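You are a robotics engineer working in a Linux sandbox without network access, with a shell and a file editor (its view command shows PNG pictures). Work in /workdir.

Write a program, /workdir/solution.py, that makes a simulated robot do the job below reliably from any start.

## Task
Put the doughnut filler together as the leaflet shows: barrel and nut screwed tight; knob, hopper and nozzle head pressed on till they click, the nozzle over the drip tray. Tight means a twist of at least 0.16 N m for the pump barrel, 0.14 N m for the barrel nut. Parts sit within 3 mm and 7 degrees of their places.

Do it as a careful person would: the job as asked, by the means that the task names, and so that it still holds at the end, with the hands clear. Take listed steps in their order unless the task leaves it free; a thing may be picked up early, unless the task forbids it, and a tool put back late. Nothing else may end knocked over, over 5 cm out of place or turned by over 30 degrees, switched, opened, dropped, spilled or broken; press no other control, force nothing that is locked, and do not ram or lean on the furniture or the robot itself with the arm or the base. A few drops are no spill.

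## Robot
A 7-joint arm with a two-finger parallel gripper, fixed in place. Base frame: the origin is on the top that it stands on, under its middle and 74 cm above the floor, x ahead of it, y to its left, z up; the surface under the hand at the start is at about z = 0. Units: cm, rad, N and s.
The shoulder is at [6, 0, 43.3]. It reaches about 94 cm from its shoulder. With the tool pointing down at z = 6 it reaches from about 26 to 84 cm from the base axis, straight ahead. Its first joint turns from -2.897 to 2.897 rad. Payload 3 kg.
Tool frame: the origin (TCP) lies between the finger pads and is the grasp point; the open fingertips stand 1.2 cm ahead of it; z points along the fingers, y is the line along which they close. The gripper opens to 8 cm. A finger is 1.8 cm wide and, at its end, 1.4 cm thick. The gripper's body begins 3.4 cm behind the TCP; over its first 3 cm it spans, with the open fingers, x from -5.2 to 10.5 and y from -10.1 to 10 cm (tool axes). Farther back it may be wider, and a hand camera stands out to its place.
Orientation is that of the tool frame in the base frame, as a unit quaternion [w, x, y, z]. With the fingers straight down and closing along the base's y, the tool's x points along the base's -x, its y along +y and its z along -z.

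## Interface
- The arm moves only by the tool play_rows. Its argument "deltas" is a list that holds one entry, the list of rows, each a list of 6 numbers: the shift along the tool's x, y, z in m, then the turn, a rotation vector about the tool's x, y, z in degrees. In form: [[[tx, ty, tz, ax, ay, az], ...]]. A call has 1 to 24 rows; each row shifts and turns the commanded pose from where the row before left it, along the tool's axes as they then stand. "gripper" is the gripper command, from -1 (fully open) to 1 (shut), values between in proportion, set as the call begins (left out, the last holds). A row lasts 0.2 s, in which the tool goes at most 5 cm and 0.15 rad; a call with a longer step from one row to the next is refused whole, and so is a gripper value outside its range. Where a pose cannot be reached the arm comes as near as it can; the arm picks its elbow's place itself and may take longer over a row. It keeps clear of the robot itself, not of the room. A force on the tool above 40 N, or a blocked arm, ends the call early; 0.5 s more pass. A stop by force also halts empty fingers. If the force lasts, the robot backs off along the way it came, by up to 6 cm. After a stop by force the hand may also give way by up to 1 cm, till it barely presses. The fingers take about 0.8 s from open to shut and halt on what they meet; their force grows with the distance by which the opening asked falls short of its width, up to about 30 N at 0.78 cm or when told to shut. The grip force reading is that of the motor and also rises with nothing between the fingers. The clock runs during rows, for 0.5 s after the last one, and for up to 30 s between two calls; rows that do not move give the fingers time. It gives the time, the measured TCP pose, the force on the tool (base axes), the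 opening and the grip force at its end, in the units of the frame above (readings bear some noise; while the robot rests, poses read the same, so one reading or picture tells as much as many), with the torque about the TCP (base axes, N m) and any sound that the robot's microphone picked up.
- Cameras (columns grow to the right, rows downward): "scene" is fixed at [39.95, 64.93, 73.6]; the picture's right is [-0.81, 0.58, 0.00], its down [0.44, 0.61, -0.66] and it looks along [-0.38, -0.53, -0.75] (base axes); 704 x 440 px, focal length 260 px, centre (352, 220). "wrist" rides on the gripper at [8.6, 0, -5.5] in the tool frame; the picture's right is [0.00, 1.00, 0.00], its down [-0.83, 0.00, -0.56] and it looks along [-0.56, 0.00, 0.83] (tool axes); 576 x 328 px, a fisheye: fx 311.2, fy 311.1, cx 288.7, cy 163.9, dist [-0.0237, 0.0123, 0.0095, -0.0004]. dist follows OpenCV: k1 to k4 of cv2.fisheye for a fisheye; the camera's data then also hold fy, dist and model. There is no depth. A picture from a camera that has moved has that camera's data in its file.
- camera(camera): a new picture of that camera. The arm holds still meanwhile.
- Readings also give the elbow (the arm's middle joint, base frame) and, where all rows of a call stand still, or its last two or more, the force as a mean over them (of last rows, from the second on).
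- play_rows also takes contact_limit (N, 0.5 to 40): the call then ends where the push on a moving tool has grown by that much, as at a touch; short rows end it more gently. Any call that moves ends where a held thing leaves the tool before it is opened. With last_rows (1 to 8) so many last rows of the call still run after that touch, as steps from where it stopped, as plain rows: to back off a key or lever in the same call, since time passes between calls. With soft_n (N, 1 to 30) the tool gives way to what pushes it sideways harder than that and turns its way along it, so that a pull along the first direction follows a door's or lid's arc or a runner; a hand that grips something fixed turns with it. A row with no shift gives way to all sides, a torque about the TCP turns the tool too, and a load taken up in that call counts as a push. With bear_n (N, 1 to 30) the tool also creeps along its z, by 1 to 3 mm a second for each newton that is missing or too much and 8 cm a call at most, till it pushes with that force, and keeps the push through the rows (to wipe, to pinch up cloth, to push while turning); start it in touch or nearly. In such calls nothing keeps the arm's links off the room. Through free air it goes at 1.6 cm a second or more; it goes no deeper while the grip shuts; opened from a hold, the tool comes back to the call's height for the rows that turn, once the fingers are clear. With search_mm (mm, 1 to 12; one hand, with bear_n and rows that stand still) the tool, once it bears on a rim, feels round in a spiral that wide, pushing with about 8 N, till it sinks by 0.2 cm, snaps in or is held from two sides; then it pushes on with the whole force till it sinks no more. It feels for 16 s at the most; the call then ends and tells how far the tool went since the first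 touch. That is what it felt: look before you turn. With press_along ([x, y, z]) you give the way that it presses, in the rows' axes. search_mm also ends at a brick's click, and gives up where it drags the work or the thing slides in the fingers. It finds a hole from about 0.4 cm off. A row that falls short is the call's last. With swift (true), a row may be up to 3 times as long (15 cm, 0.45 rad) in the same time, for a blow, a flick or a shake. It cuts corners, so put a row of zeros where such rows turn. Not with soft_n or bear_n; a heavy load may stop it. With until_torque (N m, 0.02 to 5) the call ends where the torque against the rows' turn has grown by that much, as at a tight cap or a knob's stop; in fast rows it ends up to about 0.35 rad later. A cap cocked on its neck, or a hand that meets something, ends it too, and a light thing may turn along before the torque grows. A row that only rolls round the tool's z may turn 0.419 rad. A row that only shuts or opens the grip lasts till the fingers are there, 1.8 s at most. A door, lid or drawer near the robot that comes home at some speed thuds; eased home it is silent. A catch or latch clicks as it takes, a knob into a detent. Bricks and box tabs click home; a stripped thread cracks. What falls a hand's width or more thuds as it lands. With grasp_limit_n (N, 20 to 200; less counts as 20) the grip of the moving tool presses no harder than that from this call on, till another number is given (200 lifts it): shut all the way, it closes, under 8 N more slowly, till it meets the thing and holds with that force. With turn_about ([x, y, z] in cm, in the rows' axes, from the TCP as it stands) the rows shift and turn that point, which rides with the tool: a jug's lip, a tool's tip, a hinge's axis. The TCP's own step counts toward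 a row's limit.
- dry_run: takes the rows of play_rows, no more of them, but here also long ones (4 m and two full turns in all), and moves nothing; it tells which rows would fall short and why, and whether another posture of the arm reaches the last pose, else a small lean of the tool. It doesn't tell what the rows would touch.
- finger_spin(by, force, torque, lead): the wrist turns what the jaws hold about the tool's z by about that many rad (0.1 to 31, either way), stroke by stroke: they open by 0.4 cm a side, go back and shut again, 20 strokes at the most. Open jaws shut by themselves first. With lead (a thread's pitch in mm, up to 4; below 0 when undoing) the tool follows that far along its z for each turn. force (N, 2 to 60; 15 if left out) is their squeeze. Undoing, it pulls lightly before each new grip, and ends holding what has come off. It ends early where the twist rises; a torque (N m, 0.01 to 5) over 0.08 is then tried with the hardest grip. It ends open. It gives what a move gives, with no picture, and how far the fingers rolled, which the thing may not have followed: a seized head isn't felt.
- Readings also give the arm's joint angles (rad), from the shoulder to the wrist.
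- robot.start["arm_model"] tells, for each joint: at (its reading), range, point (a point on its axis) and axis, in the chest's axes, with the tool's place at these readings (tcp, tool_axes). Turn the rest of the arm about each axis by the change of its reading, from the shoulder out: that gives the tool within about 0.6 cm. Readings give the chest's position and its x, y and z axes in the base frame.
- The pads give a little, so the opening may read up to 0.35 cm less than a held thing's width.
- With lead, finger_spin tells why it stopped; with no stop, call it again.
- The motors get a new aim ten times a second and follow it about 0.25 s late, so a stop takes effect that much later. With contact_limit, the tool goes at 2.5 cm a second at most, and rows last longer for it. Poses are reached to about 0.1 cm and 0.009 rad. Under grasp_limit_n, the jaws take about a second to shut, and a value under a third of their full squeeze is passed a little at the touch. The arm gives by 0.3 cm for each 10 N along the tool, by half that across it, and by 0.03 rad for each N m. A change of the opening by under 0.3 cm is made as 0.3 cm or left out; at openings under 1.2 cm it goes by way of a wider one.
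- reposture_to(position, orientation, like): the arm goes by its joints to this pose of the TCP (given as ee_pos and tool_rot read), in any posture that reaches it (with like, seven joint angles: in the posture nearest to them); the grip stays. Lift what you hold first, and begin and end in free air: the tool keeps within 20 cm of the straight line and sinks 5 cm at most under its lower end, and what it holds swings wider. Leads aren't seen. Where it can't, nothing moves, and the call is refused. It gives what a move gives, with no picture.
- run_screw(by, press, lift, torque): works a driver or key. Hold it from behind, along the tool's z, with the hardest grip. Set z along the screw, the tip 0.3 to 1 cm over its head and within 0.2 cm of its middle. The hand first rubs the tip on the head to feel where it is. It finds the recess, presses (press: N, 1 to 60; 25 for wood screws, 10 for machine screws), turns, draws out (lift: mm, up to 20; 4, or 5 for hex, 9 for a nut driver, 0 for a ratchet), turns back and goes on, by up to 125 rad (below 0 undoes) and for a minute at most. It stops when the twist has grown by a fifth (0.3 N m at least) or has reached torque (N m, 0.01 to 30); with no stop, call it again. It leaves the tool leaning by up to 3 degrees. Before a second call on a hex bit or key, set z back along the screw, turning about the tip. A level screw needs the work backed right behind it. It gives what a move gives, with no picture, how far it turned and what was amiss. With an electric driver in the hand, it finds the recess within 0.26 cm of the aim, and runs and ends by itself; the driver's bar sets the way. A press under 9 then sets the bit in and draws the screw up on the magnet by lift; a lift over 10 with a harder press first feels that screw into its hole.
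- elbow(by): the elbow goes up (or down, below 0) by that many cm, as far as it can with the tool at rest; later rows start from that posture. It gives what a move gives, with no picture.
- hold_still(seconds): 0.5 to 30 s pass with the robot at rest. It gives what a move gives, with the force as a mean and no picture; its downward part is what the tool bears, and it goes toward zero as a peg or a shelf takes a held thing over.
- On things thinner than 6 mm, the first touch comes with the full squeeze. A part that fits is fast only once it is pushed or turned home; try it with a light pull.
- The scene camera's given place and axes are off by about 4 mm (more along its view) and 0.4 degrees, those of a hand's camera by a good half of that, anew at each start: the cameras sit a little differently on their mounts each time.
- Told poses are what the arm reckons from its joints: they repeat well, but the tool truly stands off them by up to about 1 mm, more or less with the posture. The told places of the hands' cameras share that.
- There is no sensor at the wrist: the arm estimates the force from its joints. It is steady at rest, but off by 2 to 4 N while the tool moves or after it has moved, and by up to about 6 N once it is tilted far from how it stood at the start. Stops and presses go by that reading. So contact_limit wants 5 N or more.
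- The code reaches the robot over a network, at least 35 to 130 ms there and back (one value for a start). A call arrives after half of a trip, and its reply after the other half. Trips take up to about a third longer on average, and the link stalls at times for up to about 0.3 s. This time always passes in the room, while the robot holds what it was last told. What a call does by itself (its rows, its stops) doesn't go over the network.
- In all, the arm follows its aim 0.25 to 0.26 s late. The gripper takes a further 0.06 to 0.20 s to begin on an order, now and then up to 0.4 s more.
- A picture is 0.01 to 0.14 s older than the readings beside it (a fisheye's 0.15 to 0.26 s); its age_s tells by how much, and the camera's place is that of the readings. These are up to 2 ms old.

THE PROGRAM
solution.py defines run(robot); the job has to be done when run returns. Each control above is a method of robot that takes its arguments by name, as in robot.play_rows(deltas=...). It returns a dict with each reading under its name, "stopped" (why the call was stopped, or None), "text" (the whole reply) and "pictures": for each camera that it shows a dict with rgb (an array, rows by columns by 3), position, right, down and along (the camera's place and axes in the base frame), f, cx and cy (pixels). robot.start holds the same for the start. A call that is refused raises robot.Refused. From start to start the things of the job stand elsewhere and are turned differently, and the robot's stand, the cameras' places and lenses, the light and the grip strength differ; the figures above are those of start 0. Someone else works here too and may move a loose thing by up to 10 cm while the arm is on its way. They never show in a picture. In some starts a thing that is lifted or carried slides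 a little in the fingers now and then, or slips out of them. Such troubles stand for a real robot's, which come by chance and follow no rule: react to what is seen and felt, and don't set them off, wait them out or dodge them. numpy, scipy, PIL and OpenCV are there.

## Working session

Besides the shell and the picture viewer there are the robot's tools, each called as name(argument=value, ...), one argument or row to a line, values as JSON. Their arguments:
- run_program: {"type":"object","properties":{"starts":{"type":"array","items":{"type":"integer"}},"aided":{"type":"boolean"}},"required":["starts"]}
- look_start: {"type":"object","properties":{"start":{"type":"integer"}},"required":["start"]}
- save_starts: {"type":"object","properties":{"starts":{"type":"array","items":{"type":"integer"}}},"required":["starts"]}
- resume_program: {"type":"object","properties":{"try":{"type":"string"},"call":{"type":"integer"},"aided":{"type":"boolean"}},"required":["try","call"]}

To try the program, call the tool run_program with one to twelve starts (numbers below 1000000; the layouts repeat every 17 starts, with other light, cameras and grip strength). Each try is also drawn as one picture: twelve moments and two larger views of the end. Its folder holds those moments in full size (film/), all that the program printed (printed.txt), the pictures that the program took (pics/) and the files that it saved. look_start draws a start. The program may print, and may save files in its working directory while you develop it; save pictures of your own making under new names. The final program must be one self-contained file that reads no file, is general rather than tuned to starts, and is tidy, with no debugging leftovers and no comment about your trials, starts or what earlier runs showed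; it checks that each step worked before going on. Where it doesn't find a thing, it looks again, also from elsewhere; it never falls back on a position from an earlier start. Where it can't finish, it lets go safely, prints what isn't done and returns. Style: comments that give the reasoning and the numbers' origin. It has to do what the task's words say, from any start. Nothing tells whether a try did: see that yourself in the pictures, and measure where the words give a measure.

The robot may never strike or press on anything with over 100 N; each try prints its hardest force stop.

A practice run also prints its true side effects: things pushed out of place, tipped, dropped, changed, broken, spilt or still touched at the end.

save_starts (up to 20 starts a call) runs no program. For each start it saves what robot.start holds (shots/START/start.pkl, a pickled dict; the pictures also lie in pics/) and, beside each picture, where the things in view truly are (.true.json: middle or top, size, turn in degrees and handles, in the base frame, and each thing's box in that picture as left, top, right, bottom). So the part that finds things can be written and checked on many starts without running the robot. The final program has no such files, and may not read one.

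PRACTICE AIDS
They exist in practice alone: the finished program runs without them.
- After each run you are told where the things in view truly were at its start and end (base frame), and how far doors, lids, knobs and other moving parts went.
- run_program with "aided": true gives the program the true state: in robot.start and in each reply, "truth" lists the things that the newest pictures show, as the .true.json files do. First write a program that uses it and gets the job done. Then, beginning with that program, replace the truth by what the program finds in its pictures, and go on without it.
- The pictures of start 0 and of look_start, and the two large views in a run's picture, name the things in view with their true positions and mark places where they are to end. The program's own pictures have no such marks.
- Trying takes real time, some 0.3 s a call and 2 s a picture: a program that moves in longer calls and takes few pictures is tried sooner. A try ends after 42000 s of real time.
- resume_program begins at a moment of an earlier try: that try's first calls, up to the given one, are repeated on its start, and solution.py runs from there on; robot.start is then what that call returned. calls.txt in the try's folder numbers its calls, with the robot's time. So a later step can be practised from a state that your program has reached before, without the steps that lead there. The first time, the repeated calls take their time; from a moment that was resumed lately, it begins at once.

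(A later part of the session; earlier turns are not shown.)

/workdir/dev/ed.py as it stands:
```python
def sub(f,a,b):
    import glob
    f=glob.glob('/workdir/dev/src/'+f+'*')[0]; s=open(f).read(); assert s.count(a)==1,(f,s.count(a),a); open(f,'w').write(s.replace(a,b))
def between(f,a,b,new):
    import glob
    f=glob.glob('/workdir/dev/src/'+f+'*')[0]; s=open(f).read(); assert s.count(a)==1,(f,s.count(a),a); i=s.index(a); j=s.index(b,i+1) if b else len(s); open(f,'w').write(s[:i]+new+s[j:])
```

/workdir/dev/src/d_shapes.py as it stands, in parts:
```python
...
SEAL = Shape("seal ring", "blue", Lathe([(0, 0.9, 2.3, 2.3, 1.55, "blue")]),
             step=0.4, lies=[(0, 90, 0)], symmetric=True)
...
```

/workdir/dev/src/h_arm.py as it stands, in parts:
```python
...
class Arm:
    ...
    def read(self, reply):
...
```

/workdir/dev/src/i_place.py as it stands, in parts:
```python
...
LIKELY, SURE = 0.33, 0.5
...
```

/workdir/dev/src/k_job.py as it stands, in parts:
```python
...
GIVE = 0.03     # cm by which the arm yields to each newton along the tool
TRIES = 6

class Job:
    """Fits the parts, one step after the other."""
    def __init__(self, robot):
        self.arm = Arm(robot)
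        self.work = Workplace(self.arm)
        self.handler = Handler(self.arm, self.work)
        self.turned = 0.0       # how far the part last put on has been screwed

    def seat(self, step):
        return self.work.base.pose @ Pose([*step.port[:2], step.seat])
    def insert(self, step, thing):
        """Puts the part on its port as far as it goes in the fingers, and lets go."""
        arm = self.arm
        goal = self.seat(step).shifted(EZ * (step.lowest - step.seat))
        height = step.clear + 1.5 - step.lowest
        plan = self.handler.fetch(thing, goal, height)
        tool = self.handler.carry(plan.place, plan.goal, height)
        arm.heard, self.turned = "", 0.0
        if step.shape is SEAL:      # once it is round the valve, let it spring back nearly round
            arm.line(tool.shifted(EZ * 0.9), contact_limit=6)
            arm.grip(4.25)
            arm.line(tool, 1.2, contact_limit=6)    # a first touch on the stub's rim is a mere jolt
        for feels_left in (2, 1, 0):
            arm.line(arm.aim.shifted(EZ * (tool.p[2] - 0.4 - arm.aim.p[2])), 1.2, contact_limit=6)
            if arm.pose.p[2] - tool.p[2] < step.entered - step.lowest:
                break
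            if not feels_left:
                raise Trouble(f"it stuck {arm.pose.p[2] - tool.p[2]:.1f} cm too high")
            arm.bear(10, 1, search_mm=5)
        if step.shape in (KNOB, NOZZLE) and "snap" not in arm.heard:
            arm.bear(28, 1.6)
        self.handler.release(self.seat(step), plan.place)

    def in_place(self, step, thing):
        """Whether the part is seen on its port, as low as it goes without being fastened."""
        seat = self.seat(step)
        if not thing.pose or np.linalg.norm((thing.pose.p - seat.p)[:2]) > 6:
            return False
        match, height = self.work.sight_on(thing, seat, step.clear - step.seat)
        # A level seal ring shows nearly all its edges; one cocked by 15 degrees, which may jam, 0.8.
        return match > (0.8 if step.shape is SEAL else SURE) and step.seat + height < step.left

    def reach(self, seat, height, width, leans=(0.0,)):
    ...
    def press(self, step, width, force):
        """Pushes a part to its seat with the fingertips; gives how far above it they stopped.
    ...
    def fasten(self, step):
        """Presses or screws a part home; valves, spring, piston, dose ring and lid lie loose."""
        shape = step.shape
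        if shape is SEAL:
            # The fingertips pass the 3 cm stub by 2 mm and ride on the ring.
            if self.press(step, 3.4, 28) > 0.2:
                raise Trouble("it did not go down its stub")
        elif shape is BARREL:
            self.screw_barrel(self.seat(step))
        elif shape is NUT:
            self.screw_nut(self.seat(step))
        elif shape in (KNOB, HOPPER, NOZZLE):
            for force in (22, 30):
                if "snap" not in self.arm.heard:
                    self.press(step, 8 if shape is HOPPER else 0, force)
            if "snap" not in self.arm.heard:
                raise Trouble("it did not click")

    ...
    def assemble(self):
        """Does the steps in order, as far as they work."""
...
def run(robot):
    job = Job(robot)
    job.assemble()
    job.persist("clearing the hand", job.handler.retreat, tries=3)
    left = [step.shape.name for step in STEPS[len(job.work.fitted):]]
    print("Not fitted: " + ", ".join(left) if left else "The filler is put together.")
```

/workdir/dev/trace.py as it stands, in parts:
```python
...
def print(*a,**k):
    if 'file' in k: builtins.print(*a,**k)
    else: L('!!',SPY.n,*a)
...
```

```bash
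cd /workdir; cat dev/src/a_head.py; cat dev/src/h_arm.py; cat dev/src/i_place.py
```

```text
"""Assembles the doughnut filler in the order of its leaflet."""
import heapq
from collections import namedtuple
from copy import copy
from itertools import islice, product, takewhile

import cv2
import numpy as np
from scipy.spatial import cKDTree
from scipy.spatial.transform import Rotation

EX, EY, EZ = np.eye(3)


class Trouble(Exception):
    """A step did not work; the text says what was seen or felt."""


# ---------------------------------------------------------------- geometry

def unit(v):
    v = np.asarray(v, float)
    return v / (np.linalg.norm(v, axis=-1, keepdims=True) + 1e-12)


def turn(vector):
    return Rotation.from_rotvec(vector).as_matrix()


def turn_vector(matrix):
    return Rotation.from_matrix(matrix).as_rotvec()


def angle_between(a, b):
    return float(np.arctan2(np.linalg.norm(np.cross(a, b)), np.dot(a, b)))


def swing(a, b):
    """The shortest rotation that takes direction a to direction b."""
    return turn(unit(np.cross(a, b)) * angle_between(a, b))


def wrap(angle):
    return (angle + np.pi) % (2 * np.pi) - np.pi


def spaced(low, high, step):
    """Middles of equal cells, about step wide, between low and high."""
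    count = max(1, int(round((high - low) / step)))
    return low + (np.arange(count) + 0.5) * (high - low) / count


def heading(angle):
    return np.stack([np.cos(angle), np.sin(angle), np.zeros_like(angle)], -1)


def bearing(v):
    return np.arctan2(v[..., 1], v[..., 0])


class Pose:
    """A rigid placement: position p (cm) and axes R (columns)."""

    def __init__(self, p=(0, 0, 0), R=np.eye(3)):
        self.p, self.R = np.array(p, float), np.array(R, float)

    def __matmul__(self, other):
        return Pose(self.p + self.R @ other.p, self.R @ other.R)

    @property
    def inverse(self):
        return Pose(-self.p @ self.R, self.R.T)

    @property
    def axis(self):
        return self.R[:, 2]

    @property
    def tilt(self):
        return angle_between(self.axis, EZ)

    def place(self, points):
        return np.asarray(points, float) @ self.R.T + self.p

    def local(self, points):
        return (points - self.p) @ self.R

    def shifted(self, shift):
        return Pose(self.p + shift, self.R)

    def turned(self, rotation, about):
        return Pose(about + rotation @ (self.p - about), rotation @ self.R)

    def toward(self, other, share):
        return Pose(self.p + share * (other.p - self.p),
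                    self.R @ turn(share * turn_vector(self.R.T @ other.R)))

    def gap(self, other):
        """Distance and angle to another pose."""
        return (np.linalg.norm(other.p - self.p),
                np.linalg.norm(turn_vector(self.R.T @ other.R)))


def hand_axes(yaw, pitch=0.0):
    """Fingers down, camera looking along yaw; pitch > 0 lowers the camera's side."""
    return turn(EZ * yaw) @ np.diag([-1.0, 1, -1]) @ turn(-EY * pitch)


# ------------------------------------------------------------------ the arm

class Arm:
    """Moves the hand and keeps the newest readings.

    Rows count from the commanded pose, which the readings only scatter around; aim follows it.
    """

    def __init__(self, robot):
        self.robot, self.kinematics = robot, Kinematics(robot.start)
        self.mount = Pose()     # the hand camera's true place, seen from its told one
        self.held, self.heard = None, ""
        self.failed = []        # tool poses that led to trouble: a second try goes about it otherwise
        self.read(robot.start)
        self.aim = self.errand = self.pose
        self.camera = self.pose.inverse @ View(robot.start["pictures"]["wrist"]).camera

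    def read(self, reply):
        w, x, y, z = reply["tool_rot"]
        self.pose = Pose(reply["ee_pos"], Rotation.from_quat([x, y, z, w]).as_matrix())
        self.joints, self.width = np.array(reply["joint angles"]), reply["width"]
        self.twist, self.stopped = reply["moment"][2], reply.get("stopped") or ""
        self.heard += str(reply.get("heard", ""))
        if self.stopped:
            self.aim = self.pose
        # A soft ring that comes off a stub narrows at once, which feels as if it had left.
        if self.held and (self.width < 0.06 or "left the tool" in self.stopped and not self.has_ring()):
            self.held = None
            raise Trouble("it slipped out of the fingers")

    def follow(self, path, **options):
        """Goes through the poses, one a row; tells whether it got to the last."""
        for first in range(0, len(path), 24):
            poses = [self.aim, *path[first:first + 24]]
            steps = [a.inverse @ b for a, b in zip(poses, poses[1:])]
            rows = [np.r_[step.p / 100, np.degrees(turn_vector(step.R))].tolist() for step in steps]
            self.aim = poses[-1]
            self.read(self.robot.play_rows(deltas=[rows], **options))
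            if self.stopped or self.pose.gap(self.aim)[0] > 1.3:    # 40 N bend the arm by 1.2 cm
                return False
        return True

    def line(self, goal, speed=10.0, **options):
        """Goes straight to goal at speed (cm/s); tells whether it got there."""
        start = self.aim
        distance, angle = start.gap(goal)
        count = int(max(distance / (0.2 * speed), angle / 0.1)) + 1
        arrived = self.follow([start.toward(goal, (i + 1) / count) for i in range(count)], **options)
        if "on the row's line" in self.stopped:
            self.aim = start.toward(goal, (self.pose.p - start.p) @ (goal.p - start.p) / (distance ** 2 + 1e-4))
        return arrived

    def move(self, goal, speed=10.0):
        """A straight move through what should be free air."""
        if not self.line(goal, speed):
            raise Trouble(f"the arm did not get through: {self.stopped or 'it fell short'}")

    def feel_to(self, goal):
        """A slow straight move to a pose beside a thing; it stops at a touch of 10 N."""
        self.line(goal, contact_limit=10)
        if self.pose.gap(goal)[0] > 0.4:
            raise Trouble("the hand did not get down to it")

    def rise(self, height, speed=10.0):
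        return self.line(self.aim.shifted(EZ * height), speed)

    def grip(self, width, **options):
        command = float(np.clip(1 - width / 4, -1, 1))
        self.read(self.robot.play_rows(deltas=[[[0.0] * 6]], gripper=command, **options))

    def bear(self, force, seconds, **options):
        """Pushes straight down with a steady force (N), following what gives way."""
        self.read(self.robot.play_rows(deltas=[[[0.0] * 6] * round(5 * seconds)], bear_n=force,
                                       press_along=(-self.pose.R[2]).tolist(), **options))
        self.aim = self.pose

    def spin(self, **options):
        self.read(self.robot.finger_spin(**options))
        self.aim = self.pose

    def swing(self, posture, goal=None, halvings=4):
        """Turns the joints evenly to a posture; a long or refused move is made in halves."""
        goal, middle = goal or self.kinematics.tool(posture), (self.joints + posture) / 2
        if np.linalg.norm(self.kinematics.tool(middle).p - (self.pose.p + goal.p) / 2) < 12:
            x, y, z, w = Rotation.from_matrix(goal.R).as_quat().tolist()
            try:
                reply = self.robot.reposture_to(position=goal.p.tolist(), orientation=[w, x, y, z],
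                                                like=posture.tolist())
            except self.robot.Refused:
                reply = None
            if reply:
                self.aim = goal
                self.read(reply)
                if self.stopped:
                    raise Trouble(f"the arm was stopped: {self.stopped}")
                return
        if not halvings:
            self.move(goal)
            return
        self.swing(middle, None, halvings - 1)
        self.swing(posture, goal, halvings - 1)

    def travel(self, room, approach):
        """From free air to the top of an approach."""
        self.errand = approach.tool
        *between, last = room.route(self.joints, approach.posture, self.width, self.held)
        for posture in between:
            self.swing(posture)
        self.swing(last, approach.top)

    def has_ring(self, view=None):
        """Whether a seal ring is in the fingers; squeezed oval, it still fills half of its place with blue."""
        if self.held.shape is not SEAL:
            return False
        view = view or self.look()
        uv = view.project((self.pose @ self.held.pose).place(SEAL.cloud))
        return sample(view.colours["blue"] * view.open, uv).sum() > 0.25 * sample(view.open, uv).sum()

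    def look(self):
        view = View(self.robot.camera(camera="wrist")["pictures"]["wrist"], self.pose, self.width)
        view.camera = view.camera @ self.mount
        return view


# ------------------------------------------------------------ looking round

# Scores of a fit: bare table and wrong things stay under LIKELY, a clear sight is above SURE.
LIKELY, SURE = 0.33, 0.5
# Shares of a shape's edges: an empty place shows less than BARE, a thing in good contrast more than SEEN.
BARE, SEEN = 0.3, 0.42


class Workplace:
    """What is known of the things on the table, and the looking that finds it out."""

    def __init__(self, arm):
        self.arm = arm
        self.table = Table(View(arm.robot.start["pictures"]["scene"]), arm.pose.p)
        # Big and plain things come first: what they cover cannot then be taken for a small one.
        self.things = [Thing(STAND, Pose(), loose=False)]
        self.things += [Thing(shape, loose=False) for shape in (LEAFLET, BASE, MAT, MAT)]
        self.things += [Thing(shape) for shape in (LID, HOPPER, BARREL, SEAL, SEAL, DOSE, NOZZLE, PISTON,
                                                   NUT, KNOB, SPRING, VALVE, VALVE)]
        self.base, self.fitted = self.things[2], []

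    def loose(self):
        return [t for t in self.things if t.loose]

    def known(self, *without):
        return [t for t in self.things if t.pose and t not in without]

    def room(self, *without, work=None):
        return Room(self.arm, self.table, self.known(*without), work)

    def search(self, views, thing):
        """A search among the other things; mats and what lies on them do not rule each other out."""
        others = [t for t in self.known(thing) if t.shape is not MAT or thing.shape is MAT]
        return Search(views, self.table, [(t.shape, t.pose) for t in others])

    def survey(self):
        """Pictures of the whole table from two arcs, with the hand above the leaflet's 27 cm."""
        arm, views = self.arm, []
        foot = arm.kinematics.shoulder * [1, 1, 0]
        for radii, pitch, angles in (([35], -0.5, range(-90, 91, 30)), (range(62, 45, -2), -0.25, range(100, -101, -20))):
            across = self.table.pose.R[:, self.table.half.argmin()]
            ahead = bearing(across * np.sign(across @ (self.table.pose.p - foot)))
            for yaw in ahead + np.radians(angles):
                room = self.room()
                for radius in radii:
                    tool = Pose(foot + heading(yaw) * radius + EZ * 32, hand_axes(yaw, pitch))
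                    approach = room.approach(tool, arm.width, 0)
                    if approach.cost < 1:
                        arm.travel(room, approach)
                        views.append(arm.look())
                        self.table.add(views[-1])
                        break
        return views

    def look_at(self, thing, target, earlier=(), pitches=(0.15, -0.15, -0.45)):
        """A clear, close picture of a point of a thing, from another side than the earlier ones."""
        arm, room, options = self.arm, self.room(), []
        others = self.room(thing)
        for rank, pitch in enumerate(pitches):
            for yaw in spaced(0, 2 * np.pi, 0.35):
                tool = Pose(R=hand_axes(yaw, pitch))
                camera = tool @ arm.camera
                tool = tool.shifted(target - camera.p)
                nearest = max(18, (room.lowest(tool) - room.safe_height) / camera.axis[2])
                sight = others.tree.query(target - camera.axis * np.arange(2.5, nearest)[:, None])[0].min()
                alike = sum(ramp(angle_between(camera.axis, unit(target - v.camera.p)), 0.8, 0) for v in earlier)
                options += [(0.5 * rank + 3 * ramp(sight, 2.0, 0.7) + 4 * alike + extra / 6,
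                             tool.shifted(-camera.axis * (nearest + extra))) for extra in (0, 6, 12)]
        best, least = None, np.inf
        for cost, tool in sorted(options, key=lambda option: option[0]):
            approach = room.approach(tool, arm.width, 0, limit=least - cost)
            if approach.tool:
                cost += approach.cost + 0.3 * np.abs(approach.posture - arm.joints).max()
                if cost < least:
                    best, least = approach, cost
        if best is None:
            raise Trouble(f"the {thing.shape.name} cannot be looked at from anywhere")
        arm.travel(room, best)
        return arm.look()

    def identify(self, things, views):
        """Looks for these things all over the table; gives those that it is not sure of."""
        doubtful = []
        for thing in things:
            thing.pose = None
        for thing in things:
            found = self.search(views, thing).find(thing.shape)
            thing.pose, *thing.leads = [f.pose for f in found if f.score >= found[0].score / 2] or [None]
            if not found or found[0].score < SURE:
                doubtful.append(thing)
        return doubtful

    def take_stock(self):
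        self.arm.rise(max(0, 32 - self.arm.aim.p[2]))
        self.arm.mount = Pose()
        views = self.survey()
        self.identify([t for t in self.things if t.shape in (LEAFLET, BASE, MAT)], views)
        if not self.base.pose:
            raise Trouble("the filler base is nowhere to be seen")
        self.measure_base()
        for view in views:
            view.camera = view.camera @ self.arm.mount
        for thing in self.identify(self.loose(), views):
            self.locate(thing)

    def move_base(self, pose):
        shift = pose @ self.base.pose.inverse
        for thing in [self.base, *self.fitted]:
            thing.pose = shift @ thing.pose

    def measure_base(self):
        """Fits the base and the camera's true place on the hand: views from all sides must agree."""
        base, views = self.base, []
        for i in range(6):
            port = base.pose.place((INLET, PUMP, OUTLET)[i % 3])
            views.append(self.look_at(base, port, views, (0.2, -0.1) if i % 2 else (-0.3, 0)))
            views[-1].screens = self.fitted
        for reach in (0.8, 0.3):
            flat = Pose(base.pose.p * [1, 1, 0], turn(EZ * bearing(base.pose.R[:, 0])))
            sighting = Sighting(BASE, flat, views, [0.5, 0.5, 0.005, 1e-4, 1e-4, 0.03])
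            (pose,), error = fit_together([sighting], reach, [0.3] * 3 + [0.005] * 3)
            self.move_base(pose)
            self.arm.mount = self.arm.mount @ error
            for view in views:
                view.camera = view.camera @ error

    def check_base(self):
        """Makes sure that the base has not been moved; else finds and measures it anew."""
        base, views = self.base, []
        if not base.pose:
            return
        for port in (INLET, OUTLET):
            views.append(self.look_at(base, base.pose.place(port), views))
        if not self.shows(views, base, 0.2):
            found = self.search(self.survey(), base).find(BASE, base.pose.p, 15)
            if not found:
                raise Trouble("the filler base is nowhere to be seen")
            self.move_base(found[0].pose)
            self.measure_base()

    def check_round(self, point):
        """Finds anew those parts that have left their places and may now be in the way at a point."""
        for thing in self.loose():
            if not thing.pose or thing.astray or thing.middle[2] > thing.shape.reach + 1:
                continue    # not at rest on the table, so it is sought in its own turn
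            # The hand is 10 cm wide to each side, and a part may have been moved by as much.
            near = np.linalg.norm((thing.middle - point)[:2]) < 20 + thing.shape.reach
            if near and not self.shows([self.look_at(thing, thing.middle)], thing, 1.0):
                self.locate(thing)

    def settled(self, shape, pose, views):
        """The pose fitted anew; a part that all but stands upright on the ground is known to stand flat."""
        ground = self.room().ground(pose.place(shape.cloud[shape.cloud[:, 2] == 0]))
        height = min(set(ground), key=lambda z: abs(z - pose.p[2]))
        if pose.tilt > 0.06 or abs(height - pose.p[2]) > 0.5:
            return fit(shape, pose, views, [0.2, 0.2, 0.1, 0.03, 0.03, 0.1], 0.2)
        flat = Pose([*pose.place(shape.middle)[:2], height], swing(pose.axis, EZ) @ pose.R)
        return fit(shape, flat, views, [0.2, 0.2, 0.002, 1e-4, 1e-4, 0.1], 0.2)

    def inspect(self, thing, guess, again=True):
        """The part's best fit in close pictures of a place, taken from three sides."""
        shape, views = thing.shape, []
        target = guess.place(shape.middle)
        for _ in range(3):
            views.append(self.look_at(thing, target, views))
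        search = self.search(views, thing)
        found = [search.refine(shape, guess), *search.find(shape, target, 2 + shape.reach / 3)]
        if max(f.score for f in found) < SURE:
            found += search.find(shape, target, 14)
        best = max(found, key=lambda f: f.score + 0.05 * (f.pose.tilt < 0.35))
        if thing.astray and best.score < SURE:
            match = edge_match(shape, best.pose, views) if best.score > LIKELY else 0
            odd = EdgeSearch(views, self.known(thing)).find(shape, target, 12)
            best = odd if odd.score > max(SURE, match) else best
        if again and np.linalg.norm(best.pose.place(shape.middle) - target) > 3 and best.score > LIKELY / 2:
            return self.inspect(thing, best.pose, again=False)
        return Found(best.score, self.settled(shape, best.pose, views))

    def locate(self, thing):
        """Finds a part exactly: where it was last seen, else at other likely places, else anywhere."""
        for attempt in range(2):
            if attempt or not thing.pose:
                self.identify(self.loose(), self.survey())
            guesses = [thing.pose, *thing.leads]
            if thing.astray and not attempt:
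                guesses += [self.base.pose @ Pose([x, 0, 3]) for x in (-6.5, 6.5)]
            if attempt and thing.shape.colour == "black":       # from afar it hardly shows on a mat
                guesses[2:2] = [t.pose @ Pose([x, 0, 0.5]) for t in self.known() if t.shape is MAT for x in (-6, 6)]
            best, visited = Found(0.0, None), []
            for guess in filter(None, guesses):
                place = guess.place(thing.shape.middle)
                if best.score < SURE and len(visited) < 4 + 3 * attempt and all(np.linalg.norm(place - p) > 5 for p in visited):
                    visited.append(place)
                    best = max(best, self.inspect(thing, guess), key=lambda f: f.score)
            thing.leads = []
            if best.score > LIKELY:
                thing.pose, thing.astray = best.pose, False
                return
        raise Trouble("it is nowhere to be seen")

    def shows(self, views, thing, within=0.4, least=SEEN):
        """Whether the views show a thing within so many cm of where it is thought to be."""
        arm, shape = self.arm, thing.shape
        in_hand = [Thing(arm.held.shape, arm.pose @ arm.held.pose)] if arm.held else []
        for view in views:
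            view.screens = [t for t in self.known(thing) if t.shape is not MAT] + in_hand
        if share_in_sight(shape, thing.pose, views) < 0.5:
            return True     # hidden from here, so nothing speaks against it
        pose = fit(shape, thing.pose, views, [0.3, 0.3, 0.01, 0.003, 0.003, 0.02], 0.4)
        return edge_match(shape, pose, views) > least and pose.gap(thing.pose)[0] < within

    def sight_on(self, thing, seat, highest):
        """How well two pictures show a part on the upright line through its seat, and how high."""
        views = []
        for _ in range(2):
            views.append(self.look_at(thing, seat.place(1.5 * thing.shape.middle), views))
            views[-1].screens = [self.base, *self.fitted]
        return fit_height(thing.shape, seat, views, -0.2, highest)
```

```bash
cd /workdir; python3 - <<'E'
exec(open('dev/ed.py').read())
sub('k_job','TRIES = 6','TRIES = 10')
sub('k_job','''        self.turned = 0.0       # how far the part last put on has been screwed
''','''        self.turned = 0.0       # how far the part last put on has been screwed
        self.jammed = False     # whether pressing has failed to seat it
''')
sub('k_job','''        arm.heard, self.turned = "", 0.0
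''','''        arm.heard, self.turned, self.jammed = "", 0.0, False
''')
sub('k_job','''        # A level seal ring shows nearly all its edges; one cocked by 15 degrees, which may jam, 0.8.
        return match > (0.8 if step.shape is SEAL else SURE) and step.seat + height < step.left
''','''        # A level seal ring shows nearly all its edges, one cocked by 15 degrees 0.8 of them.
        # Pressing mostly rights such a ring; one that has jammed instead is put on anew.
        least = SURE if step.shape is not SEAL else 0.85 if self.jammed else 0.7
        return match > least and step.seat + height < step.left
''')
sub('k_job','''            if self.press(step, 3.4, 28) > 0.2:
                raise''','''            self.jammed = self.press(step, 3.4, 28) > 0.2
            if self.jammed:
                raise''')
sub('k_job','''    job = Job(robot)
    job.assemble()
''','''    try:
        job = Job(robot)
    except Trouble as trouble:
        print(f"Nothing is fitted: {trouble}")
        return
    job.assemble()
''')
E
cat dev/src/b_kin.py dev/src/c_view.py dev/src/g_room.py dev/src/j_grip.py
```

```text
# -------------------------------------------------------------- kinematics

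def turns(axis, angles):
    """Rotations about one axis for an array of angles."""
    skew, angles = np.cross(np.eye(3), axis), np.asarray(angles)[..., None, None]
    return np.eye(3) + np.sin(angles) * skew + (1 - np.cos(angles)) * (skew @ skew)


class Kinematics:
    """The arm of robot.start["arm_model"]; stretched upward, it turns about z, y, z, y, z, y, z."""

    def __init__(self, start):
        model = start["arm_model"]
        self.low, self.high = np.array(model["range"]).T
        frames, points = self.frames(np.array(model["at"])), np.array(model["point"])
        self.shoulder = start["chest position"] + points[1]
        self.upper = (points[3] - points[1]) @ frames[2]
        self.fore = (points[5] - points[3]) @ frames[3]
        self.hand = (model["tcp"] - points[5]) @ frames[5]

    @staticmethod
    def frames(q):
        """The axes of each link for postures q."""
        frames = [np.eye(3)]
        for j in range(7):
            frames.append(frames[-1] @ turns(EY if j % 2 else EZ, q[..., j]))
        return frames[1:]

    def links(self, q):
        """Poses of the forearm at the elbow, the forearm at the wrist, the wrist and the tool."""
        frames = self.frames(q)
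        elbow = self.shoulder + frames[2] @ self.upper
        wrist = elbow + frames[3] @ self.fore
        return (Pose(elbow, frames[3]), Pose(wrist, frames[4]), Pose(wrist, frames[5]),
                Pose(wrist + frames[5] @ self.hand, frames[6]))

    def tool(self, q):
        return self.links(q)[3]

    def solutions(self, pose):
        """All postures for a pose, and their strain (inf where there is none).

        Given the last joint, the wrist's place follows; its distance from the shoulder gives the
        elbow, its direction the two wrist joints (two ways), and the shoulder turns the rest.
        """
        q7 = np.repeat(spaced(self.low[6], self.high[6], 0.05), 2)
        way = np.resize([1, -1], len(q7))
        R6 = pose.R @ turns(EZ, -q7)
        span = np.einsum("nij,ni->nj", R6, pose.p - R6 @ self.hand - self.shoulder)
        upper, fore = np.linalg.norm(self.upper), np.linalg.norm(self.fore)
        bend = ((span ** 2).sum(1) - upper ** 2 - fore ** 2) / (2 * upper * fore)
        q4 = angle_between(self.upper, self.fore) + np.arccos(np.clip(bend, -1, 1))
        span4 = turns(EY, -q4) @ self.upper + self.fore
        rise = span4[:, 2] / np.hypot(span[:, 0], span[:, 2])
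        q6 = wrap(way * np.arccos(np.clip(rise, -1, 1)) - np.arctan2(span[:, 0], span[:, 2]))
        q5 = wrap(bearing(span4) - bearing(np.einsum("nij,nj->ni", turns(EY, q6), span)))
        R3 = R6 @ turns(EY, -q6) @ turns(EZ, -q5) @ turns(EY, -q4)
        side = np.where(R3[:, 2, 0] < 0, 1, -1)
        q = np.stack([bearing(R3[:, :, 2] * side[:, None]), side * np.arccos(np.clip(R3[:, 2, 2], -1, 1)),
                      np.arctan2(side * R3[:, 2, 1], -side * R3[:, 2, 0]), q4, q5, q6, q7], 1)
        room = np.minimum(q - self.low, self.high - q)
        room[:, 3] = np.minimum(room[:, 3], np.arccos(np.clip(bend, -1, 1)) / 2)
        # Strain is about 0 in an easy posture, 1 and more near a joint's end or with the elbow leaning.
        strain = 3 * (np.clip(1 - room / 0.3, 0, 1) ** 2).sum(1) + 5 * R3[:, 2, 1] ** 2 + 0.15 * q5 ** 2
        elbow_up = np.cross(R3[:, :, 1], EZ) @ (pose.p - 21 * pose.axis - self.shoulder) > 0
        return q, np.where((np.abs(bend) < 1) & (np.abs(rise) < 1) & (room.min(1) > 0.02) & elbow_up, strain, np.inf)

    def postures(self, poses):
        """Postures that run through the poses with the last joint at rest, and the worst strain."""
        q, strain = map(np.array, zip(*[self.solutions(pose) for pose in poses]))
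        worst = strain.max(0) + 0.2 * q[0, :, 2] ** 2
        return q[:, worst.argmin()], worst.min()

    def nearest(self, q, pose):
        """The posture for a pose that is most like q, and its strain."""
        options, strain = self.solutions(pose)
        best = np.argmin(np.linalg.norm(options - q, axis=1) + 0.1 * strain)
        return options[best], strain[best]


# ---------------------------------------------------------------- pictures

def finger_boxes(width):
    """Both fingers at this opening, as (low, high) corners in the tool frame.

    The tip's size is the data sheet's; the crank behind it was measured in the scene camera.
    """
    one = np.array([[[-0.9, 0.0, -0.7], [0.9, 1.4, 1.2]],
                    [[-1.0, 0.8, -1.5], [1.0, 2.0, -0.7]],
                    [[-1.05, 0.8, -3.7], [1.05, 2.65, -1.5]]]) + EY * width / 2
    return np.concatenate([one, np.sort(one * [1, -1, 1], axis=1)])


# Palm, flange with its handle and plug, the box on the palm's back, and the camera's stalk.
HAND_BOXES = np.array([[[-2.0, -10.2, -10.5], [2.0, 10.2, -3.4]],
                       [[-2.6, -10.2, -15.5], [2.6, 9.5, -10.5]],
                       [[-5.2, -1.9, -7.4], [-2.0, 1.9, -3.7]],
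                       [[2.0, -0.6, -10.0], [7.2, 0.6, -6.5]]])
LENS = Pose([8.6, 0, -5.5], turn(-EY * 0.593))      # from the data sheet
CAMERA_BOX = np.array([[[-1.5, -1.4, -2.5], [1.5, 1.4, 0.1]]])      # seen from the lens
CORNERS = np.indices((2, 2, 2)).reshape(3, -1).T


def box_corners(boxes):
    return boxes[:, None, 0] + CORNERS * (boxes[:, 1] - boxes[:, 0])[:, None]


def box_gaps(points, boxes):
    """The distance of each point from the nearest of the boxes."""
    outside = np.maximum(boxes[:, None, 0] - points, points - boxes[:, None, 1]).clip(0)
    return np.sqrt((outside ** 2).sum(2).min(0))


def body_gaps(points):
    """The distances of points in the tool frame from the hand without its fingers."""
    return np.minimum(box_gaps(points, HAND_BOXES), box_gaps(LENS.local(points), CAMERA_BOX))


BODY_CORNERS = np.vstack([*box_corners(HAND_BOXES), *LENS.place(box_corners(CAMERA_BOX))])


def sample(image, uv):
    """Bilinear values of a picture at pixel places of any shape; 0 outside."""
    count = uv.size // 2
    grid = np.zeros((count // 256 + 1, 256, 2), np.float32)     # remap wants a 2-D grid
    grid.reshape(-1, 2)[:count] = uv.reshape(-1, 2)
    values = cv2.remap(image, grid, None, cv2.INTER_LINEAR)
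    return values.reshape(-1, *image.shape[2:])[:count].reshape(uv.shape[:-1] + image.shape[2:])


def blur(image, sigma):
    return cv2.GaussianBlur(np.asarray(image, np.float32), (0, 0), sigma)


def ramp(value, zero, one):
    return np.clip((value - zero) / (one - zero), 0, 1)


def crossing(tensor, normals):
    """By how much the squared slope along the normals exceeds that along the edge."""
    nx, ny = normals[..., 0], normals[..., 1]
    return (tensor[..., 0] - tensor[..., 2]) * (nx * nx - ny * ny) + 4 * tensor[..., 1] * nx * ny


def unlike_mat(dark, light, bluer):
    """How far dark pixels differ from a mat, whose shade a black part's top may well have.

    The part is less blue, or much darker at its wall and hole, and it hides the parallel ribs.
    """
    sure = dark > 0.9
    without_ribs = cv2.morphologyEx(light, cv2.MORPH_CLOSE, np.ones((3, 3)))
    slope = cv2.Sobel(light, -1, 1, 0, scale=1 / 8) + 1j * cv2.Sobel(light, -1, 0, 1, scale=1 / 8)
    gentle = sure * (1 - grown(np.abs(slope) > 0.09, 2))       # steeper edges are no ribs
    grain = gentle * (slope / np.maximum(np.abs(slope), 0.015)) ** 2    # squared: opposite slopes agree
    parallel = np.hypot(blur(grain.real, 5), blur(grain.imag, 5)) + 1e-6
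    mat_light, mat_blue, mat_ribs = -0.75, 0.48, 0.5
    if sure.mean() > 0.05:
        mat_light, mat_blue, mat_ribs = np.median([light[sure], bluer[sure], parallel[sure]], 1)
    return np.max([ramp(mat_blue - blur(bluer, 2.5), 0.02, 0.08), ramp(mat_light - without_ribs, 0.25, 0.55),
                   ramp(parallel / mat_ribs, 0.75, 0.4)], 0)


def colour_classes(rgb):
    """How far each pixel is wood, pale, dark, black, blue or red (0 to 1).

    The table's wood is the reference, which cancels exposure and colour cast. Against it, in
    log units, white, steel and black are 0.35 to 0.43 bluer, the mats 0.48 bluer and 0.75 darker,
    the seal rings 1.4 bluer and the dose ring 0.7 redder.
    """
    red, green, blue = np.log(blur(rgb, 0.8) + 4).transpose(2, 0, 1)
    tone = np.stack([green, red - green, blue - red])
    brown = (green > 3.8) & (tone[1] > 0.03) & (tone[1] < 0.5) & (green - blue > 0.07)
    wood = np.median(tone[:, brown][:, ::7], 1) if brown.mean() > 0.01 else np.array([5.0, 0.16, -0.34])
    light, redder, bluer = tone - wood.astype(np.float32)[:, None, None]
    grey = ramp(bluer, 0.1, 0.22) * ramp(bluer, 0.95, 0.7)
    dark = grey * ramp(light, -0.22, -0.42)
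    return {"wood": ramp(np.abs(bluer), 0.2, 0.1) * ramp(np.abs(redder), 0.15, 0.08) * ramp(light, -1.0, -0.7),
            "pale": grey - dark, "dark": dark, "black": dark * unlike_mat(dark, light, bluer),
            "blue": ramp(bluer, 0.75, 1.05), "red": ramp(redder, 0.2, 0.4)}


class View:
    """One picture with its camera; tool and width are given for the hand's camera."""

    def __init__(self, picture, tool=None, width=8.0):
        self.rgb = np.asarray(picture["rgb"])
        axes = np.array([picture["right"], picture["down"], picture["along"]]).T
        self.camera = Pose(picture["position"], turn(turn_vector(axes)))
        self.focal = np.array([picture["f"], picture.get("fy", picture["f"])])
        self.centre = np.array([picture["cx"], picture["cy"]])
        self.fisheye = picture.get("dist")
        self.screens = []       # things that may stand in the line of sight
        self.open = np.zeros(self.rgb.shape[:2], np.float32)     # 1 where the room is seen
        self.open[2:-2, 2:-2] = 1
        if tool is not None:
            for corners in box_corners(finger_boxes(width) + [[-0.12] * 3, [0.12] * 3]):
                outline = cv2.convexHull(self.project(tool.place(corners)).round().astype(np.int32))
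                cv2.fillConvexPoly(self.open, outline, 0)
        # Edges are sought in brightness and in hue; wood grain has hardly any in hue.
        mix = np.array([[1 / 3, 1 / 3, 1 / 3], [0.7, 0, -0.7], [0.35, -0.7, 0.35]], np.float32)
        channels = blur(self.rgb, 0.6) @ mix.T
        gx, gy = (cv2.Sobel(channels, -1, *order, scale=1 / 8) for order in ((1, 0), (0, 1)))
        self.tensor = np.dstack([(gx * gx).sum(2), (gx * gy).sum(2), (gy * gy).sum(2)]) * self.open[..., None]
        self.level = blur(channels[..., 0], 4) + 25
        self.colours = colour_classes(self.rgb)

    def pixels(self, local):
        """Pixel places of points given in the camera's frame."""
        if self.fisheye is None:
            return local[..., :2] / np.maximum(local[..., 2:], 1e-3) * self.focal + self.centre
        off_axis = np.hypot(local[..., 0], local[..., 1]) + 1e-9
        theta = np.minimum(np.arctan2(off_axis, local[..., 2]), 1.5)
        bent = theta * np.polyval([*self.fisheye[::-1], 1], theta ** 2)
        return local[..., :2] * (bent / off_axis)[..., None] * self.focal + self.centre

    def project(self, points):
        return self.pixels(self.camera.local(points))

    def sees(self, points):
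        return sample(self.open, self.project(points)) > 0.99

    def scale(self, point):
        """Pixels per cm at this point."""
        return self.focal[0] / np.linalg.norm(point - self.camera.p)

    def edge_energy(self, uv, normals, offsets):
        """Squared contrast per pixel of edges that cross the normals, at offsets along them."""
        t = sample(self.tensor, uv[:, None] + normals[:, None] * offsets[:, None])
        across = np.maximum(crossing(t, normals[:, None]), 0) ** 2 / (t[..., 0] + t[..., 2] + 1e-6)
        return across / np.maximum(sample(self.level, uv), 25)[:, None] ** 2

    def region(self, polygons, convex=True):
        """The pixels that these 3-D polygons cover."""
        mask = np.zeros(self.open.shape, np.uint8)
        for polygon in polygons:
            uv = np.clip(self.project(polygon), -5000, 5000).round().astype(np.int32)
            cv2.fillPoly(mask, [cv2.convexHull(uv) if convex else uv], 1)
        return mask

    def silhouette(self, shape, pose):
        return self.region([pose.place(face) for face in shape.faces], convex=shape.reach < 10)


def grown(mask, pixels):
    size = 2 * int(round(pixels)) + 1
    return cv2.dilate(mask.astype(np.uint8), cv2.getStructuringElement(cv2.MORPH_ELLIPSE, (size, size)))


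# ------------------------------------------------------------ keeping clear

class Thing:
    """Something in the room; its pose is None while it is lost."""

    def __init__(self, shape, pose=None, loose=True):
        self.shape, self.pose, self.loose = shape, pose, loose
        self.leads = []     # places where it may be, not yet looked at closely
        self.astray = False     # it may have fallen, and lie anyhow, even on the filler
        self.missed_at = np.inf     # its middle when it last seemed to be gone

    @property
    def middle(self):
        return self.pose.place(self.shape.middle)


Held = namedtuple("Held", "shape pose")     # the pose is in the tool frame
# A way down from top by near (3 cm off) to tool, and the arm's posture at the top.
Approach = namedtuple("Approach", "cost tool near top posture")
NO_APPROACH = Approach(np.inf, None, None, None, None)

# The tallest part is 11.5 cm high on a mat, so above this height a moved part cannot be struck.
SAFE_HEIGHT = 12.5
AMPLE = 3.0     # more room than this is worth nothing
# Capsules (link, end, end, radius) round the arm, measured in the scene camera's pictures.
ARM_CAPSULES = [(0, (0, -6, 0), (0, 6, 0), 6.0), (1, (0, 0, -30), (0, 0, -18), 6.0),
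                (1, (0, 7, -18), (0, 7.5, 0), 5.0), (2, (0, 0, 0), (-8.8, 0, 0), 5.5),
                (3, (0, 0, -14), (0, 0, -25), 4.8)]


def crowding(gap):
    """The cost of having only this much room."""
    return np.inf if gap < 0.15 else 1.5 / gap - 1.5 / AMPLE


class Room:
    """Plans the arm's moves between the given things."""

    def __init__(self, arm, table, things, work=None):
        """work: a point; the fittings on the upright line through it are meant to be touched."""
        self.kinematics, self.failed, self.table, self.work = arm.kinematics, arm.failed, table, work
        self.steps = [(t.pose, piece.ends) for t in things if t.shape in (MAT, BASE)
                      for piece in t.shape.pieces if isinstance(piece, Block)]
        self.safe_height = max([SAFE_HEIGHT] + [STUB_TOP + t.shape.height + 1 for t in things if t.astray])
        solid = [t for t in things if t.shape is not MAT]
        self.points = np.vstack([t.pose.place(t.shape.cloud) for t in solid])
        # The robot keeps 0.8 cm off its own stand by itself, and would fall short of a nearer pose.
        self.margin = np.concatenate([[0.8 * (t.shape is STAND)] * len(t.shape.cloud) for t in solid])
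        if work is not None:
            keep = (np.linalg.norm((self.points - work)[:, :2], axis=1) > 2.8) | (self.points[:, 2] < DECK + 0.1)
< truncated lines 299-306 >
...points):
        """The height of the table, mat or base under the points."""
        height = np.zeros(points.shape[:-1])
        for pose, (low, high) in self.steps:
            local = pose.local(points)[..., :2]
            height = np.maximum(height, high[2] * ((local > low[:2] - 0.15) & (local < high[:2] + 0.15)).all(-1))
        return height

    def free_spots(self, near):
        """Level places with room round them, in easy reach; the best first."""
        spots = grid([-50, -70], [75, 70], 2.0).reshape(-1, 3)
        out = np.linalg.norm((spots - self.kinematics.shoulder)[:, :2], axis=1)
        ground = self.ground(spots[:, None] + 5 * heading(spaced(0, 2 * np.pi, 0.4)))
        room = np.minimum(cKDTree(self.points[:, :2]).query(spots[:, :2])[0], self.table.room(spots) - 6)
        merit = np.minimum(room, 13) - 0.3 * np.maximum(np.abs(out - 50), 8) - 0.04 * np.linalg.norm(spots - near, axis=1)
        merit[(np.ptp(ground, axis=1) > 0) | (room < 7) | (out < 33) | (out > 72)] = -np.inf
        while merit.max() > -np.inf:
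            i = merit.argmax()
            yield spots[i] + EZ * ground[i, 0]
            merit[np.linalg.norm(spots - spots[i], axis=1) < 8] = -np.inf

    def wall_gap(self, points):
        """Walls and windows begin some 4 cm beyond the table, except where the robot stands."""
        out = np.linalg.norm((points - self.kinematics.shoulder)[..., :2], axis=-1)
        return np.maximum(self.table.room(points) + 3, 34 - out).min()

    def hand_gap(self, tool, width, held=None):
        fingers = finger_boxes(width)
        corners = tool.place(np.vstack([BODY_CORNERS, *box_corners(fingers)]))
        body, tips = slice(len(BODY_CORNERS)), slice(len(BODY_CORNERS), None)
        # Only the fingertips may come near the ground; it is known well, so their gap counts more.
        ground = self.ground(corners)
        height = corners[:, 2] - ground
        gap = min(AMPLE, height[body].min(), 0.8 + 10 * height[tips].min(), self.wall_gap(corners))
        if gap > 0:
            points, margin = self.around(tool.place([0, 0, -7]), 13.5)
            local = tool.local(points)
            near = (np.abs(local[:, 0]) < 4) & (points[:, 2] > min(ground[tips].max() + 0.1, corners[:, 2].min()))
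            gap = (body_gaps(local) - margin).min(initial=gap)
            gap = (box_gaps(local[near], fingers) - margin[near]).min(initial=gap)
        if held and gap > 0:
            pose = tool @ held.pose
            points, margin = self.around(pose.place(held.shape.middle), held.shape.reach)
            gap = (held.shape.tree.query(pose.local(points))[0] - margin).min(initial=gap)
        return gap

    def arm_gap(self, q):
        links, gap = self.kinematics.links(q), AMPLE
        for link, *ends, radius in ARM_CAPSULES:
            a, b = ends = links[link].place(ends)
            points, margin = self.around((a + b) / 2, np.linalg.norm(b - a) / 2 + radius)
            along = np.clip((points - a) @ (b - a) / ((b - a) @ (b - a)), 0, 1)
            gaps = np.linalg.norm(points - a - along[:, None] * (b - a), axis=1) - margin
            gap = min(gap, gaps.min(initial=min(ends[:, 2].min(), self.wall_gap(ends))) - radius)
        return gap

    @staticmethod
    def lowest(tool, held=None):
        """The height of the lowest point of the hand and its load."""
        low = tool.place(np.vstack([BODY_CORNERS, *box_corners(finger_boxes(8))]))[:, 2].min()
        return min(low, (tool @ held.pose).place(held.shape.cloud)[:, 2].min()) if held else low

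    def approach(self, tool, width, least, held=None, limit=np.inf, entry=EZ):
        """The best way down to a tool pose: from the safe height, else from least cm above it.

        The last 3 cm come from the direction entry; beside the robot's plate the rest slants off it.
        """
        outward = (tool.p - np.clip(tool.p, *PLATE.ends)) * [1, 1, 0]
        slant = 0.4 * unit(outward) * (np.linalg.norm(outward) < 4.5 and tool.p[2] < DECK)

        def raised(rise):
            return tool.shifted(entry * min(rise, 3) + (EZ + slant) * max(0, rise - 3))

        most = max(least, self.safe_height - self.lowest(tool, held) + 3 * (1 - entry[2]))
        risk = 4.0 * sum(np.less(tool.gap(pose), (1.5, 0.4)).all() for pose in self.failed)
        tight = 0.0
        for rise in np.arange(0, most + 0.1, 3.0):
            tight = max(tight, crowding(self.hand_gap(raised(rise), width)))
            if risk + tight >= limit:
                return NO_APPROACH
        best = NO_APPROACH
        for rise in np.linspace(most, least, 1 + int((most - least + 2) / 3)):
            cost = risk + tight + 0.3 * (most - rise)
            if cost >= min(limit, best.cost):
                break
            q, strain = self.kinematics.postures([raised(rise), raised(rise / 2), tool])
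            if cost + strain < min(limit, best.cost):
                cost += strain + crowding(min(self.arm_gap(q[0]), self.arm_gap(q[2])))
                if cost < best.cost:
                    best = Approach(cost, tool, raised(3), raised(rise), q[0])
        return best

    def sweep_cost(self, start, end, width, held, setting_out):
        """The risk of a move on which the joints turn evenly: little room, or low over the table.

        An arm that sets out from what seems too tight a place may go wherever the room grows.
        """
        steps = 2 + int(np.abs(end - start) @ [60, 60, 45, 50, 25, 25, 12] / 4)    # levers in cm
        cost, before, widest = 0.0, None, np.inf
        for q in np.linspace(start, end, steps + 1)[:-1]:
            tool = self.kinematics.tool(q)
            low = self.lowest(tool, held)
            gap = min(self.hand_gap(tool, width, held), self.arm_gap(q), low - 0.5)
            if before:
                cost += 4 * crowding(max(gap, 0.3) if gap > widest - 0.1 else gap)
                cost += 0.3 * max(0, self.safe_height - 0.7 - low) * np.linalg.norm((tool.p - before.p)[:2])
                widest = max(widest, gap)
            elif setting_out:
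                widest = gap
            if cost == np.inf:
                break
            before = tool
        return cost

    def route(self, start, end, width, held):
        """Postures that lead from start to end, by way of higher ones where that is safer."""
        nodes = [start, end]
        for q in (start, end):
            tool = self.kinematics.tool(q)
            # An easy posture with the hand pointing down, 38 cm out from the shoulder and 40 cm up.
            nodes.append(np.array([bearing(tool.p - self.kinematics.shoulder), -0.45, 0, 2.65, 0, 0.94, q[6]]))
            if abs(q[4]) > 1.5:     # a wrist that is turned over needs more height to turn back
                nodes.append(np.r_[nodes[-1][0], -0.3, 0, 2.2, q[4:]])
            inward = unit((self.table.pose.p - tool.p) * [1, 1, 0])
            for shift in (5 * EZ, 12 * EZ, 20 * EZ, 12 * (EZ + inward)):
                raised, strain = self.kinematics.nearest(q, tool.shifted(shift))
                if np.linalg.norm(raised - q) + 0.1 * strain < 2:
                    nodes.append(raised)
        queue, reached = [(0.0, True, [0])], set()
        while queue:
            cost, checked, path = heapq.heappop(queue)
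            if path[-1] in reached or cost == np.inf:
                continue
            if not checked:     # a leg's risk is worked out only once it matters
                risk = self.sweep_cost(nodes[path[-2]], nodes[path[-1]], width, held, len(path) == 2)
                heapq.heappush(queue, (cost + risk, True, path))
            elif path[-1] == 1:
                return [nodes[i] for i in path[1:]]
            else:
                reached.add(path[-1])
                for i, q in enumerate(nodes):
                    heapq.heappush(queue, (cost + 1 + np.abs(q - nodes[path[-1]]).max(), False, path + [i]))
        raise Trouble("there is no clear way for the arm")


# ------------------------------------------------------------ choosing grips

# The tool's pose is in the part's frame. In a tight place the open jaws are set askew or to one
# side, and push the part into line as they shut.
Grip = namedtuple("Grip", "cost tool width opening lean skew aside")
Plan = namedtuple("Plan", "cost grip pick place goal")
NO_PLAN = Plan(np.inf, None, None, None, None)
PAD = 0.9       # half the side of a finger pad, whose middle lies 0.3 cm ahead of the TCP


def grips(shape, tips, sides=(), frames=(Pose(),), reluctance=0.0):
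    """Grips across a part, from above with the fingertips down at the height tips.

    A fallen part is taken at one of the heights sides, by a hand that leans further from its axis.
    The jaws close along the y of each of the frames.
    """
    # Each: cost, lean, shift of the pads away from the axis, their height, skew.
    holds = [(2.5 * abs(lean) + 6 * up, lean, 0.0, tips + up + PAD * (np.cos(lean) + abs(np.sin(lean))), 0.0)
             for lean in np.radians([0, 10, -10, 20, -20, 30, -30, -37, -41, -46]) for up in (0.0, 0.35)]
    if sides and not shape.symmetric:       # the same from below, for a part that is upside down
        holds += [(cost + 7, np.pi - lean, 0.0, shape.height - height, 0.0) for cost, lean, _, height, _ in holds[::2]]
    # Gripping with the pads' far corners keeps them off the table beside a thin part.
    holds += [(1 + 2.5 * abs(lean) + back + rank + 8 * abs(skew), lean, np.sign(lean) * back, height, skew)
              for lean in np.radians([35, 43, 50, 58, 70, 90, -58, -70, -90, 110, -110, 122, -122, 135, -135, 180])
              for rank, height in enumerate(sides) for back in (0.0, 0.6)
              for skew in ((0.0, 0.7, -0.7) if shape in (VALVE, BARREL, SPRING, PISTON) else (0.0,))]
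    found = []
    for (cost, lean, back, height, skew), frame in product(holds, frames):
        tool = frame @ Pose([-back, 0, height], hand_axes(0, lean)) @ Pose([0, 0, -0.3])
        points = tool.local(shape.cloud)
        between = points[(np.abs(points - [0, 0, 0.3]) < [PAD, 3, PAD]).all(1), 1]
        width = max(np.ptp(between), 0.3) if len(between) else 8.0      # the hopper's wall is 3 mm thick
        span = width / np.cos(skew) + 2 * PAD * abs(np.tan(skew))
        if span < 7 and min(body_gaps(points).min(), box_gaps(points, finger_boxes(width + 0.9)).min()) > 0.25:
            settings = [(0.0, min(8.0, span + 1.8), 0.0), (2.0, span + 0.9, 0.0)]
            if shape is not HOPPER and not skew and (shape.height < 2 or 0.9 < abs(lean) < 2.2):    # cannot topple
                settings += [(6.0, 8.0, side * (3.4 - span / 2)) for side in (1, -1)]
            found += [Grip(reluctance + cost + extra, tool, width, opening, lean, skew, aside)
                      for extra, opening, aside in settings]
    return found


BESIDE_SPOUT = [Pose(R=turn(EZ * sign * yaw)) for yaw in np.radians([90, 68, 112, 47, 133, 20, 160]) for sign in (1, -1)]
ON_SPOUT = [Pose([0, -3.6, 3.6], turn(EY * roll) @ turn(EZ * yaw))
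            for roll, yaw in product([np.pi / 2, -np.pi / 2], repeat=2)]
# The hopper is held by its wall. Its neck and the nozzle's spout serve to lift them out of a bad place.
GRIPS = {shape: sorted([grip for way in ways for grip in grips(shape, *way)], key=lambda grip: grip.cost)
         for shape, *ways in [
             (VALVE, (2.45, [3.3, 2.6, 0.8])),
             (SEAL, (0.17, [0.45])),
             (BARREL, (6.0, [6.8, 3.5, 8.0, 0.6])),
             (SPRING, (3.6, [4.3, 2.5])),
             (PISTON, (5.6, [6.6, 4.0, 1.0])),
             (NUT, (0.25, [0.8])),
             (DOSE, (0.2, [0.6])),
             (KNOB, (1.0, [1.9])),
             (HOPPER, (9.0, [9.8], [Pose(EY * 4.9), Pose(EY * -4.9)]), (0.4, [1.3], [Pose()], 6)),
             (NOZZLE, (2.0, [2.6, 1.4], BESIDE_SPOUT), (-PAD, [], ON_SPOUT, 12)),
             (LID, (1.5,))]}


def goes_on(shape, grip):
    """Whether a part held so can go onto the filler."""
    if grip.skew or grip.aside:     # its place in the fingers is then not known well enough
        return False
    if shape is NUT:        # in any other grip the palm would land on the piston rod
        return -0.85 < grip.lean < -0.7
    return shape not in (VALVE, SPRING) or grip.tool.p[2] > 3       # their lower ends go into holes


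def turned_about(pose, axis, point):
    return [pose.turned(turn(axis * angle), point) for angle in np.arange(24) * np.pi / 12]


def lookalikes(shape, pose):
    """The poses of a round part that differ only by a turn about its axis; two have their y level."""
    if not shape.round:
        return [pose]
    if 0.01 < pose.tilt < np.pi - 0.01:
        level = unit(np.cross(EZ, pose.axis))
        pose = Pose(pose.p, np.stack([np.cross(level, pose.axis), level, pose.axis], 1))
    poses = turned_about(pose, pose.axis, pose.p)
    if shape.symmetric:
        poses += [p @ Pose(2 * shape.middle, turn(EY * np.pi)) for p in poses]
    return poses


def best_approach(room, tools, width, least, held=None, limit=np.inf, entry=EZ):
    best = NO_APPROACH
    for tool in tools:
        if tool.axis[2] < -0.3:
            way = room.approach(tool, width, least, held, min(limit, best.cost), entry)
            best = way if way.cost < best.cost else best
    return best


def pick_approach(shape, room, poses, grip, limit):
    tools = [pose @ grip.tool @ Pose(EY * grip.aside) for pose in poses]
    if grip.skew or grip.aside:
        tools = [tool.turned(turn(EZ * grip.skew), tool.p) for tool in tools if abs(tool.R[2, 1]) < 0.1]
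    entry = poses[0].axis if grip.width < 0.5 else EZ       # a wall is reached through the mouth
    return best_approach(room, tools, grip.opening, 4, Held(shape, grip.tool.inverse), limit, entry)


def pick_cost(thing, room):
    """How hard it is to take hold of a part at all."""
    least, starts = np.inf, lookalikes(thing.shape, thing.pose)
    for grip in GRIPS[thing.shape]:
        if grip.cost < least:
            least = min(least, grip.cost + pick_approach(thing.shape, room, starts, grip, least - grip.cost).cost)
    return least


def plan_move(shape, room, pose, goal_room, goals, least, limit=np.inf):
    """The cheapest way to take a part from pose to one of the goals, going least cm straight down."""
    best, starts = NO_PLAN, lookalikes(shape, pose)
    for grip in GRIPS[shape]:
        left = min(limit, best.cost) - grip.cost
        if left <= 0:
            break
        if goal_room.work is not None and not goes_on(shape, grip):
            continue
        held = Held(shape, grip.tool.inverse)
        pick = pick_approach(shape, room, starts, grip, left)
        if pick.cost < left:
            tools = [p @ grip.tool for p in goals]
            place = best_approach(goal_room, tools, grip.width + 1, least, held, left - pick.cost)
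            if pick.cost + place.cost < left:
                best = Plan(grip.cost + pick.cost + place.cost, grip, pick, place, place.tool @ held.pose)
    return best
```

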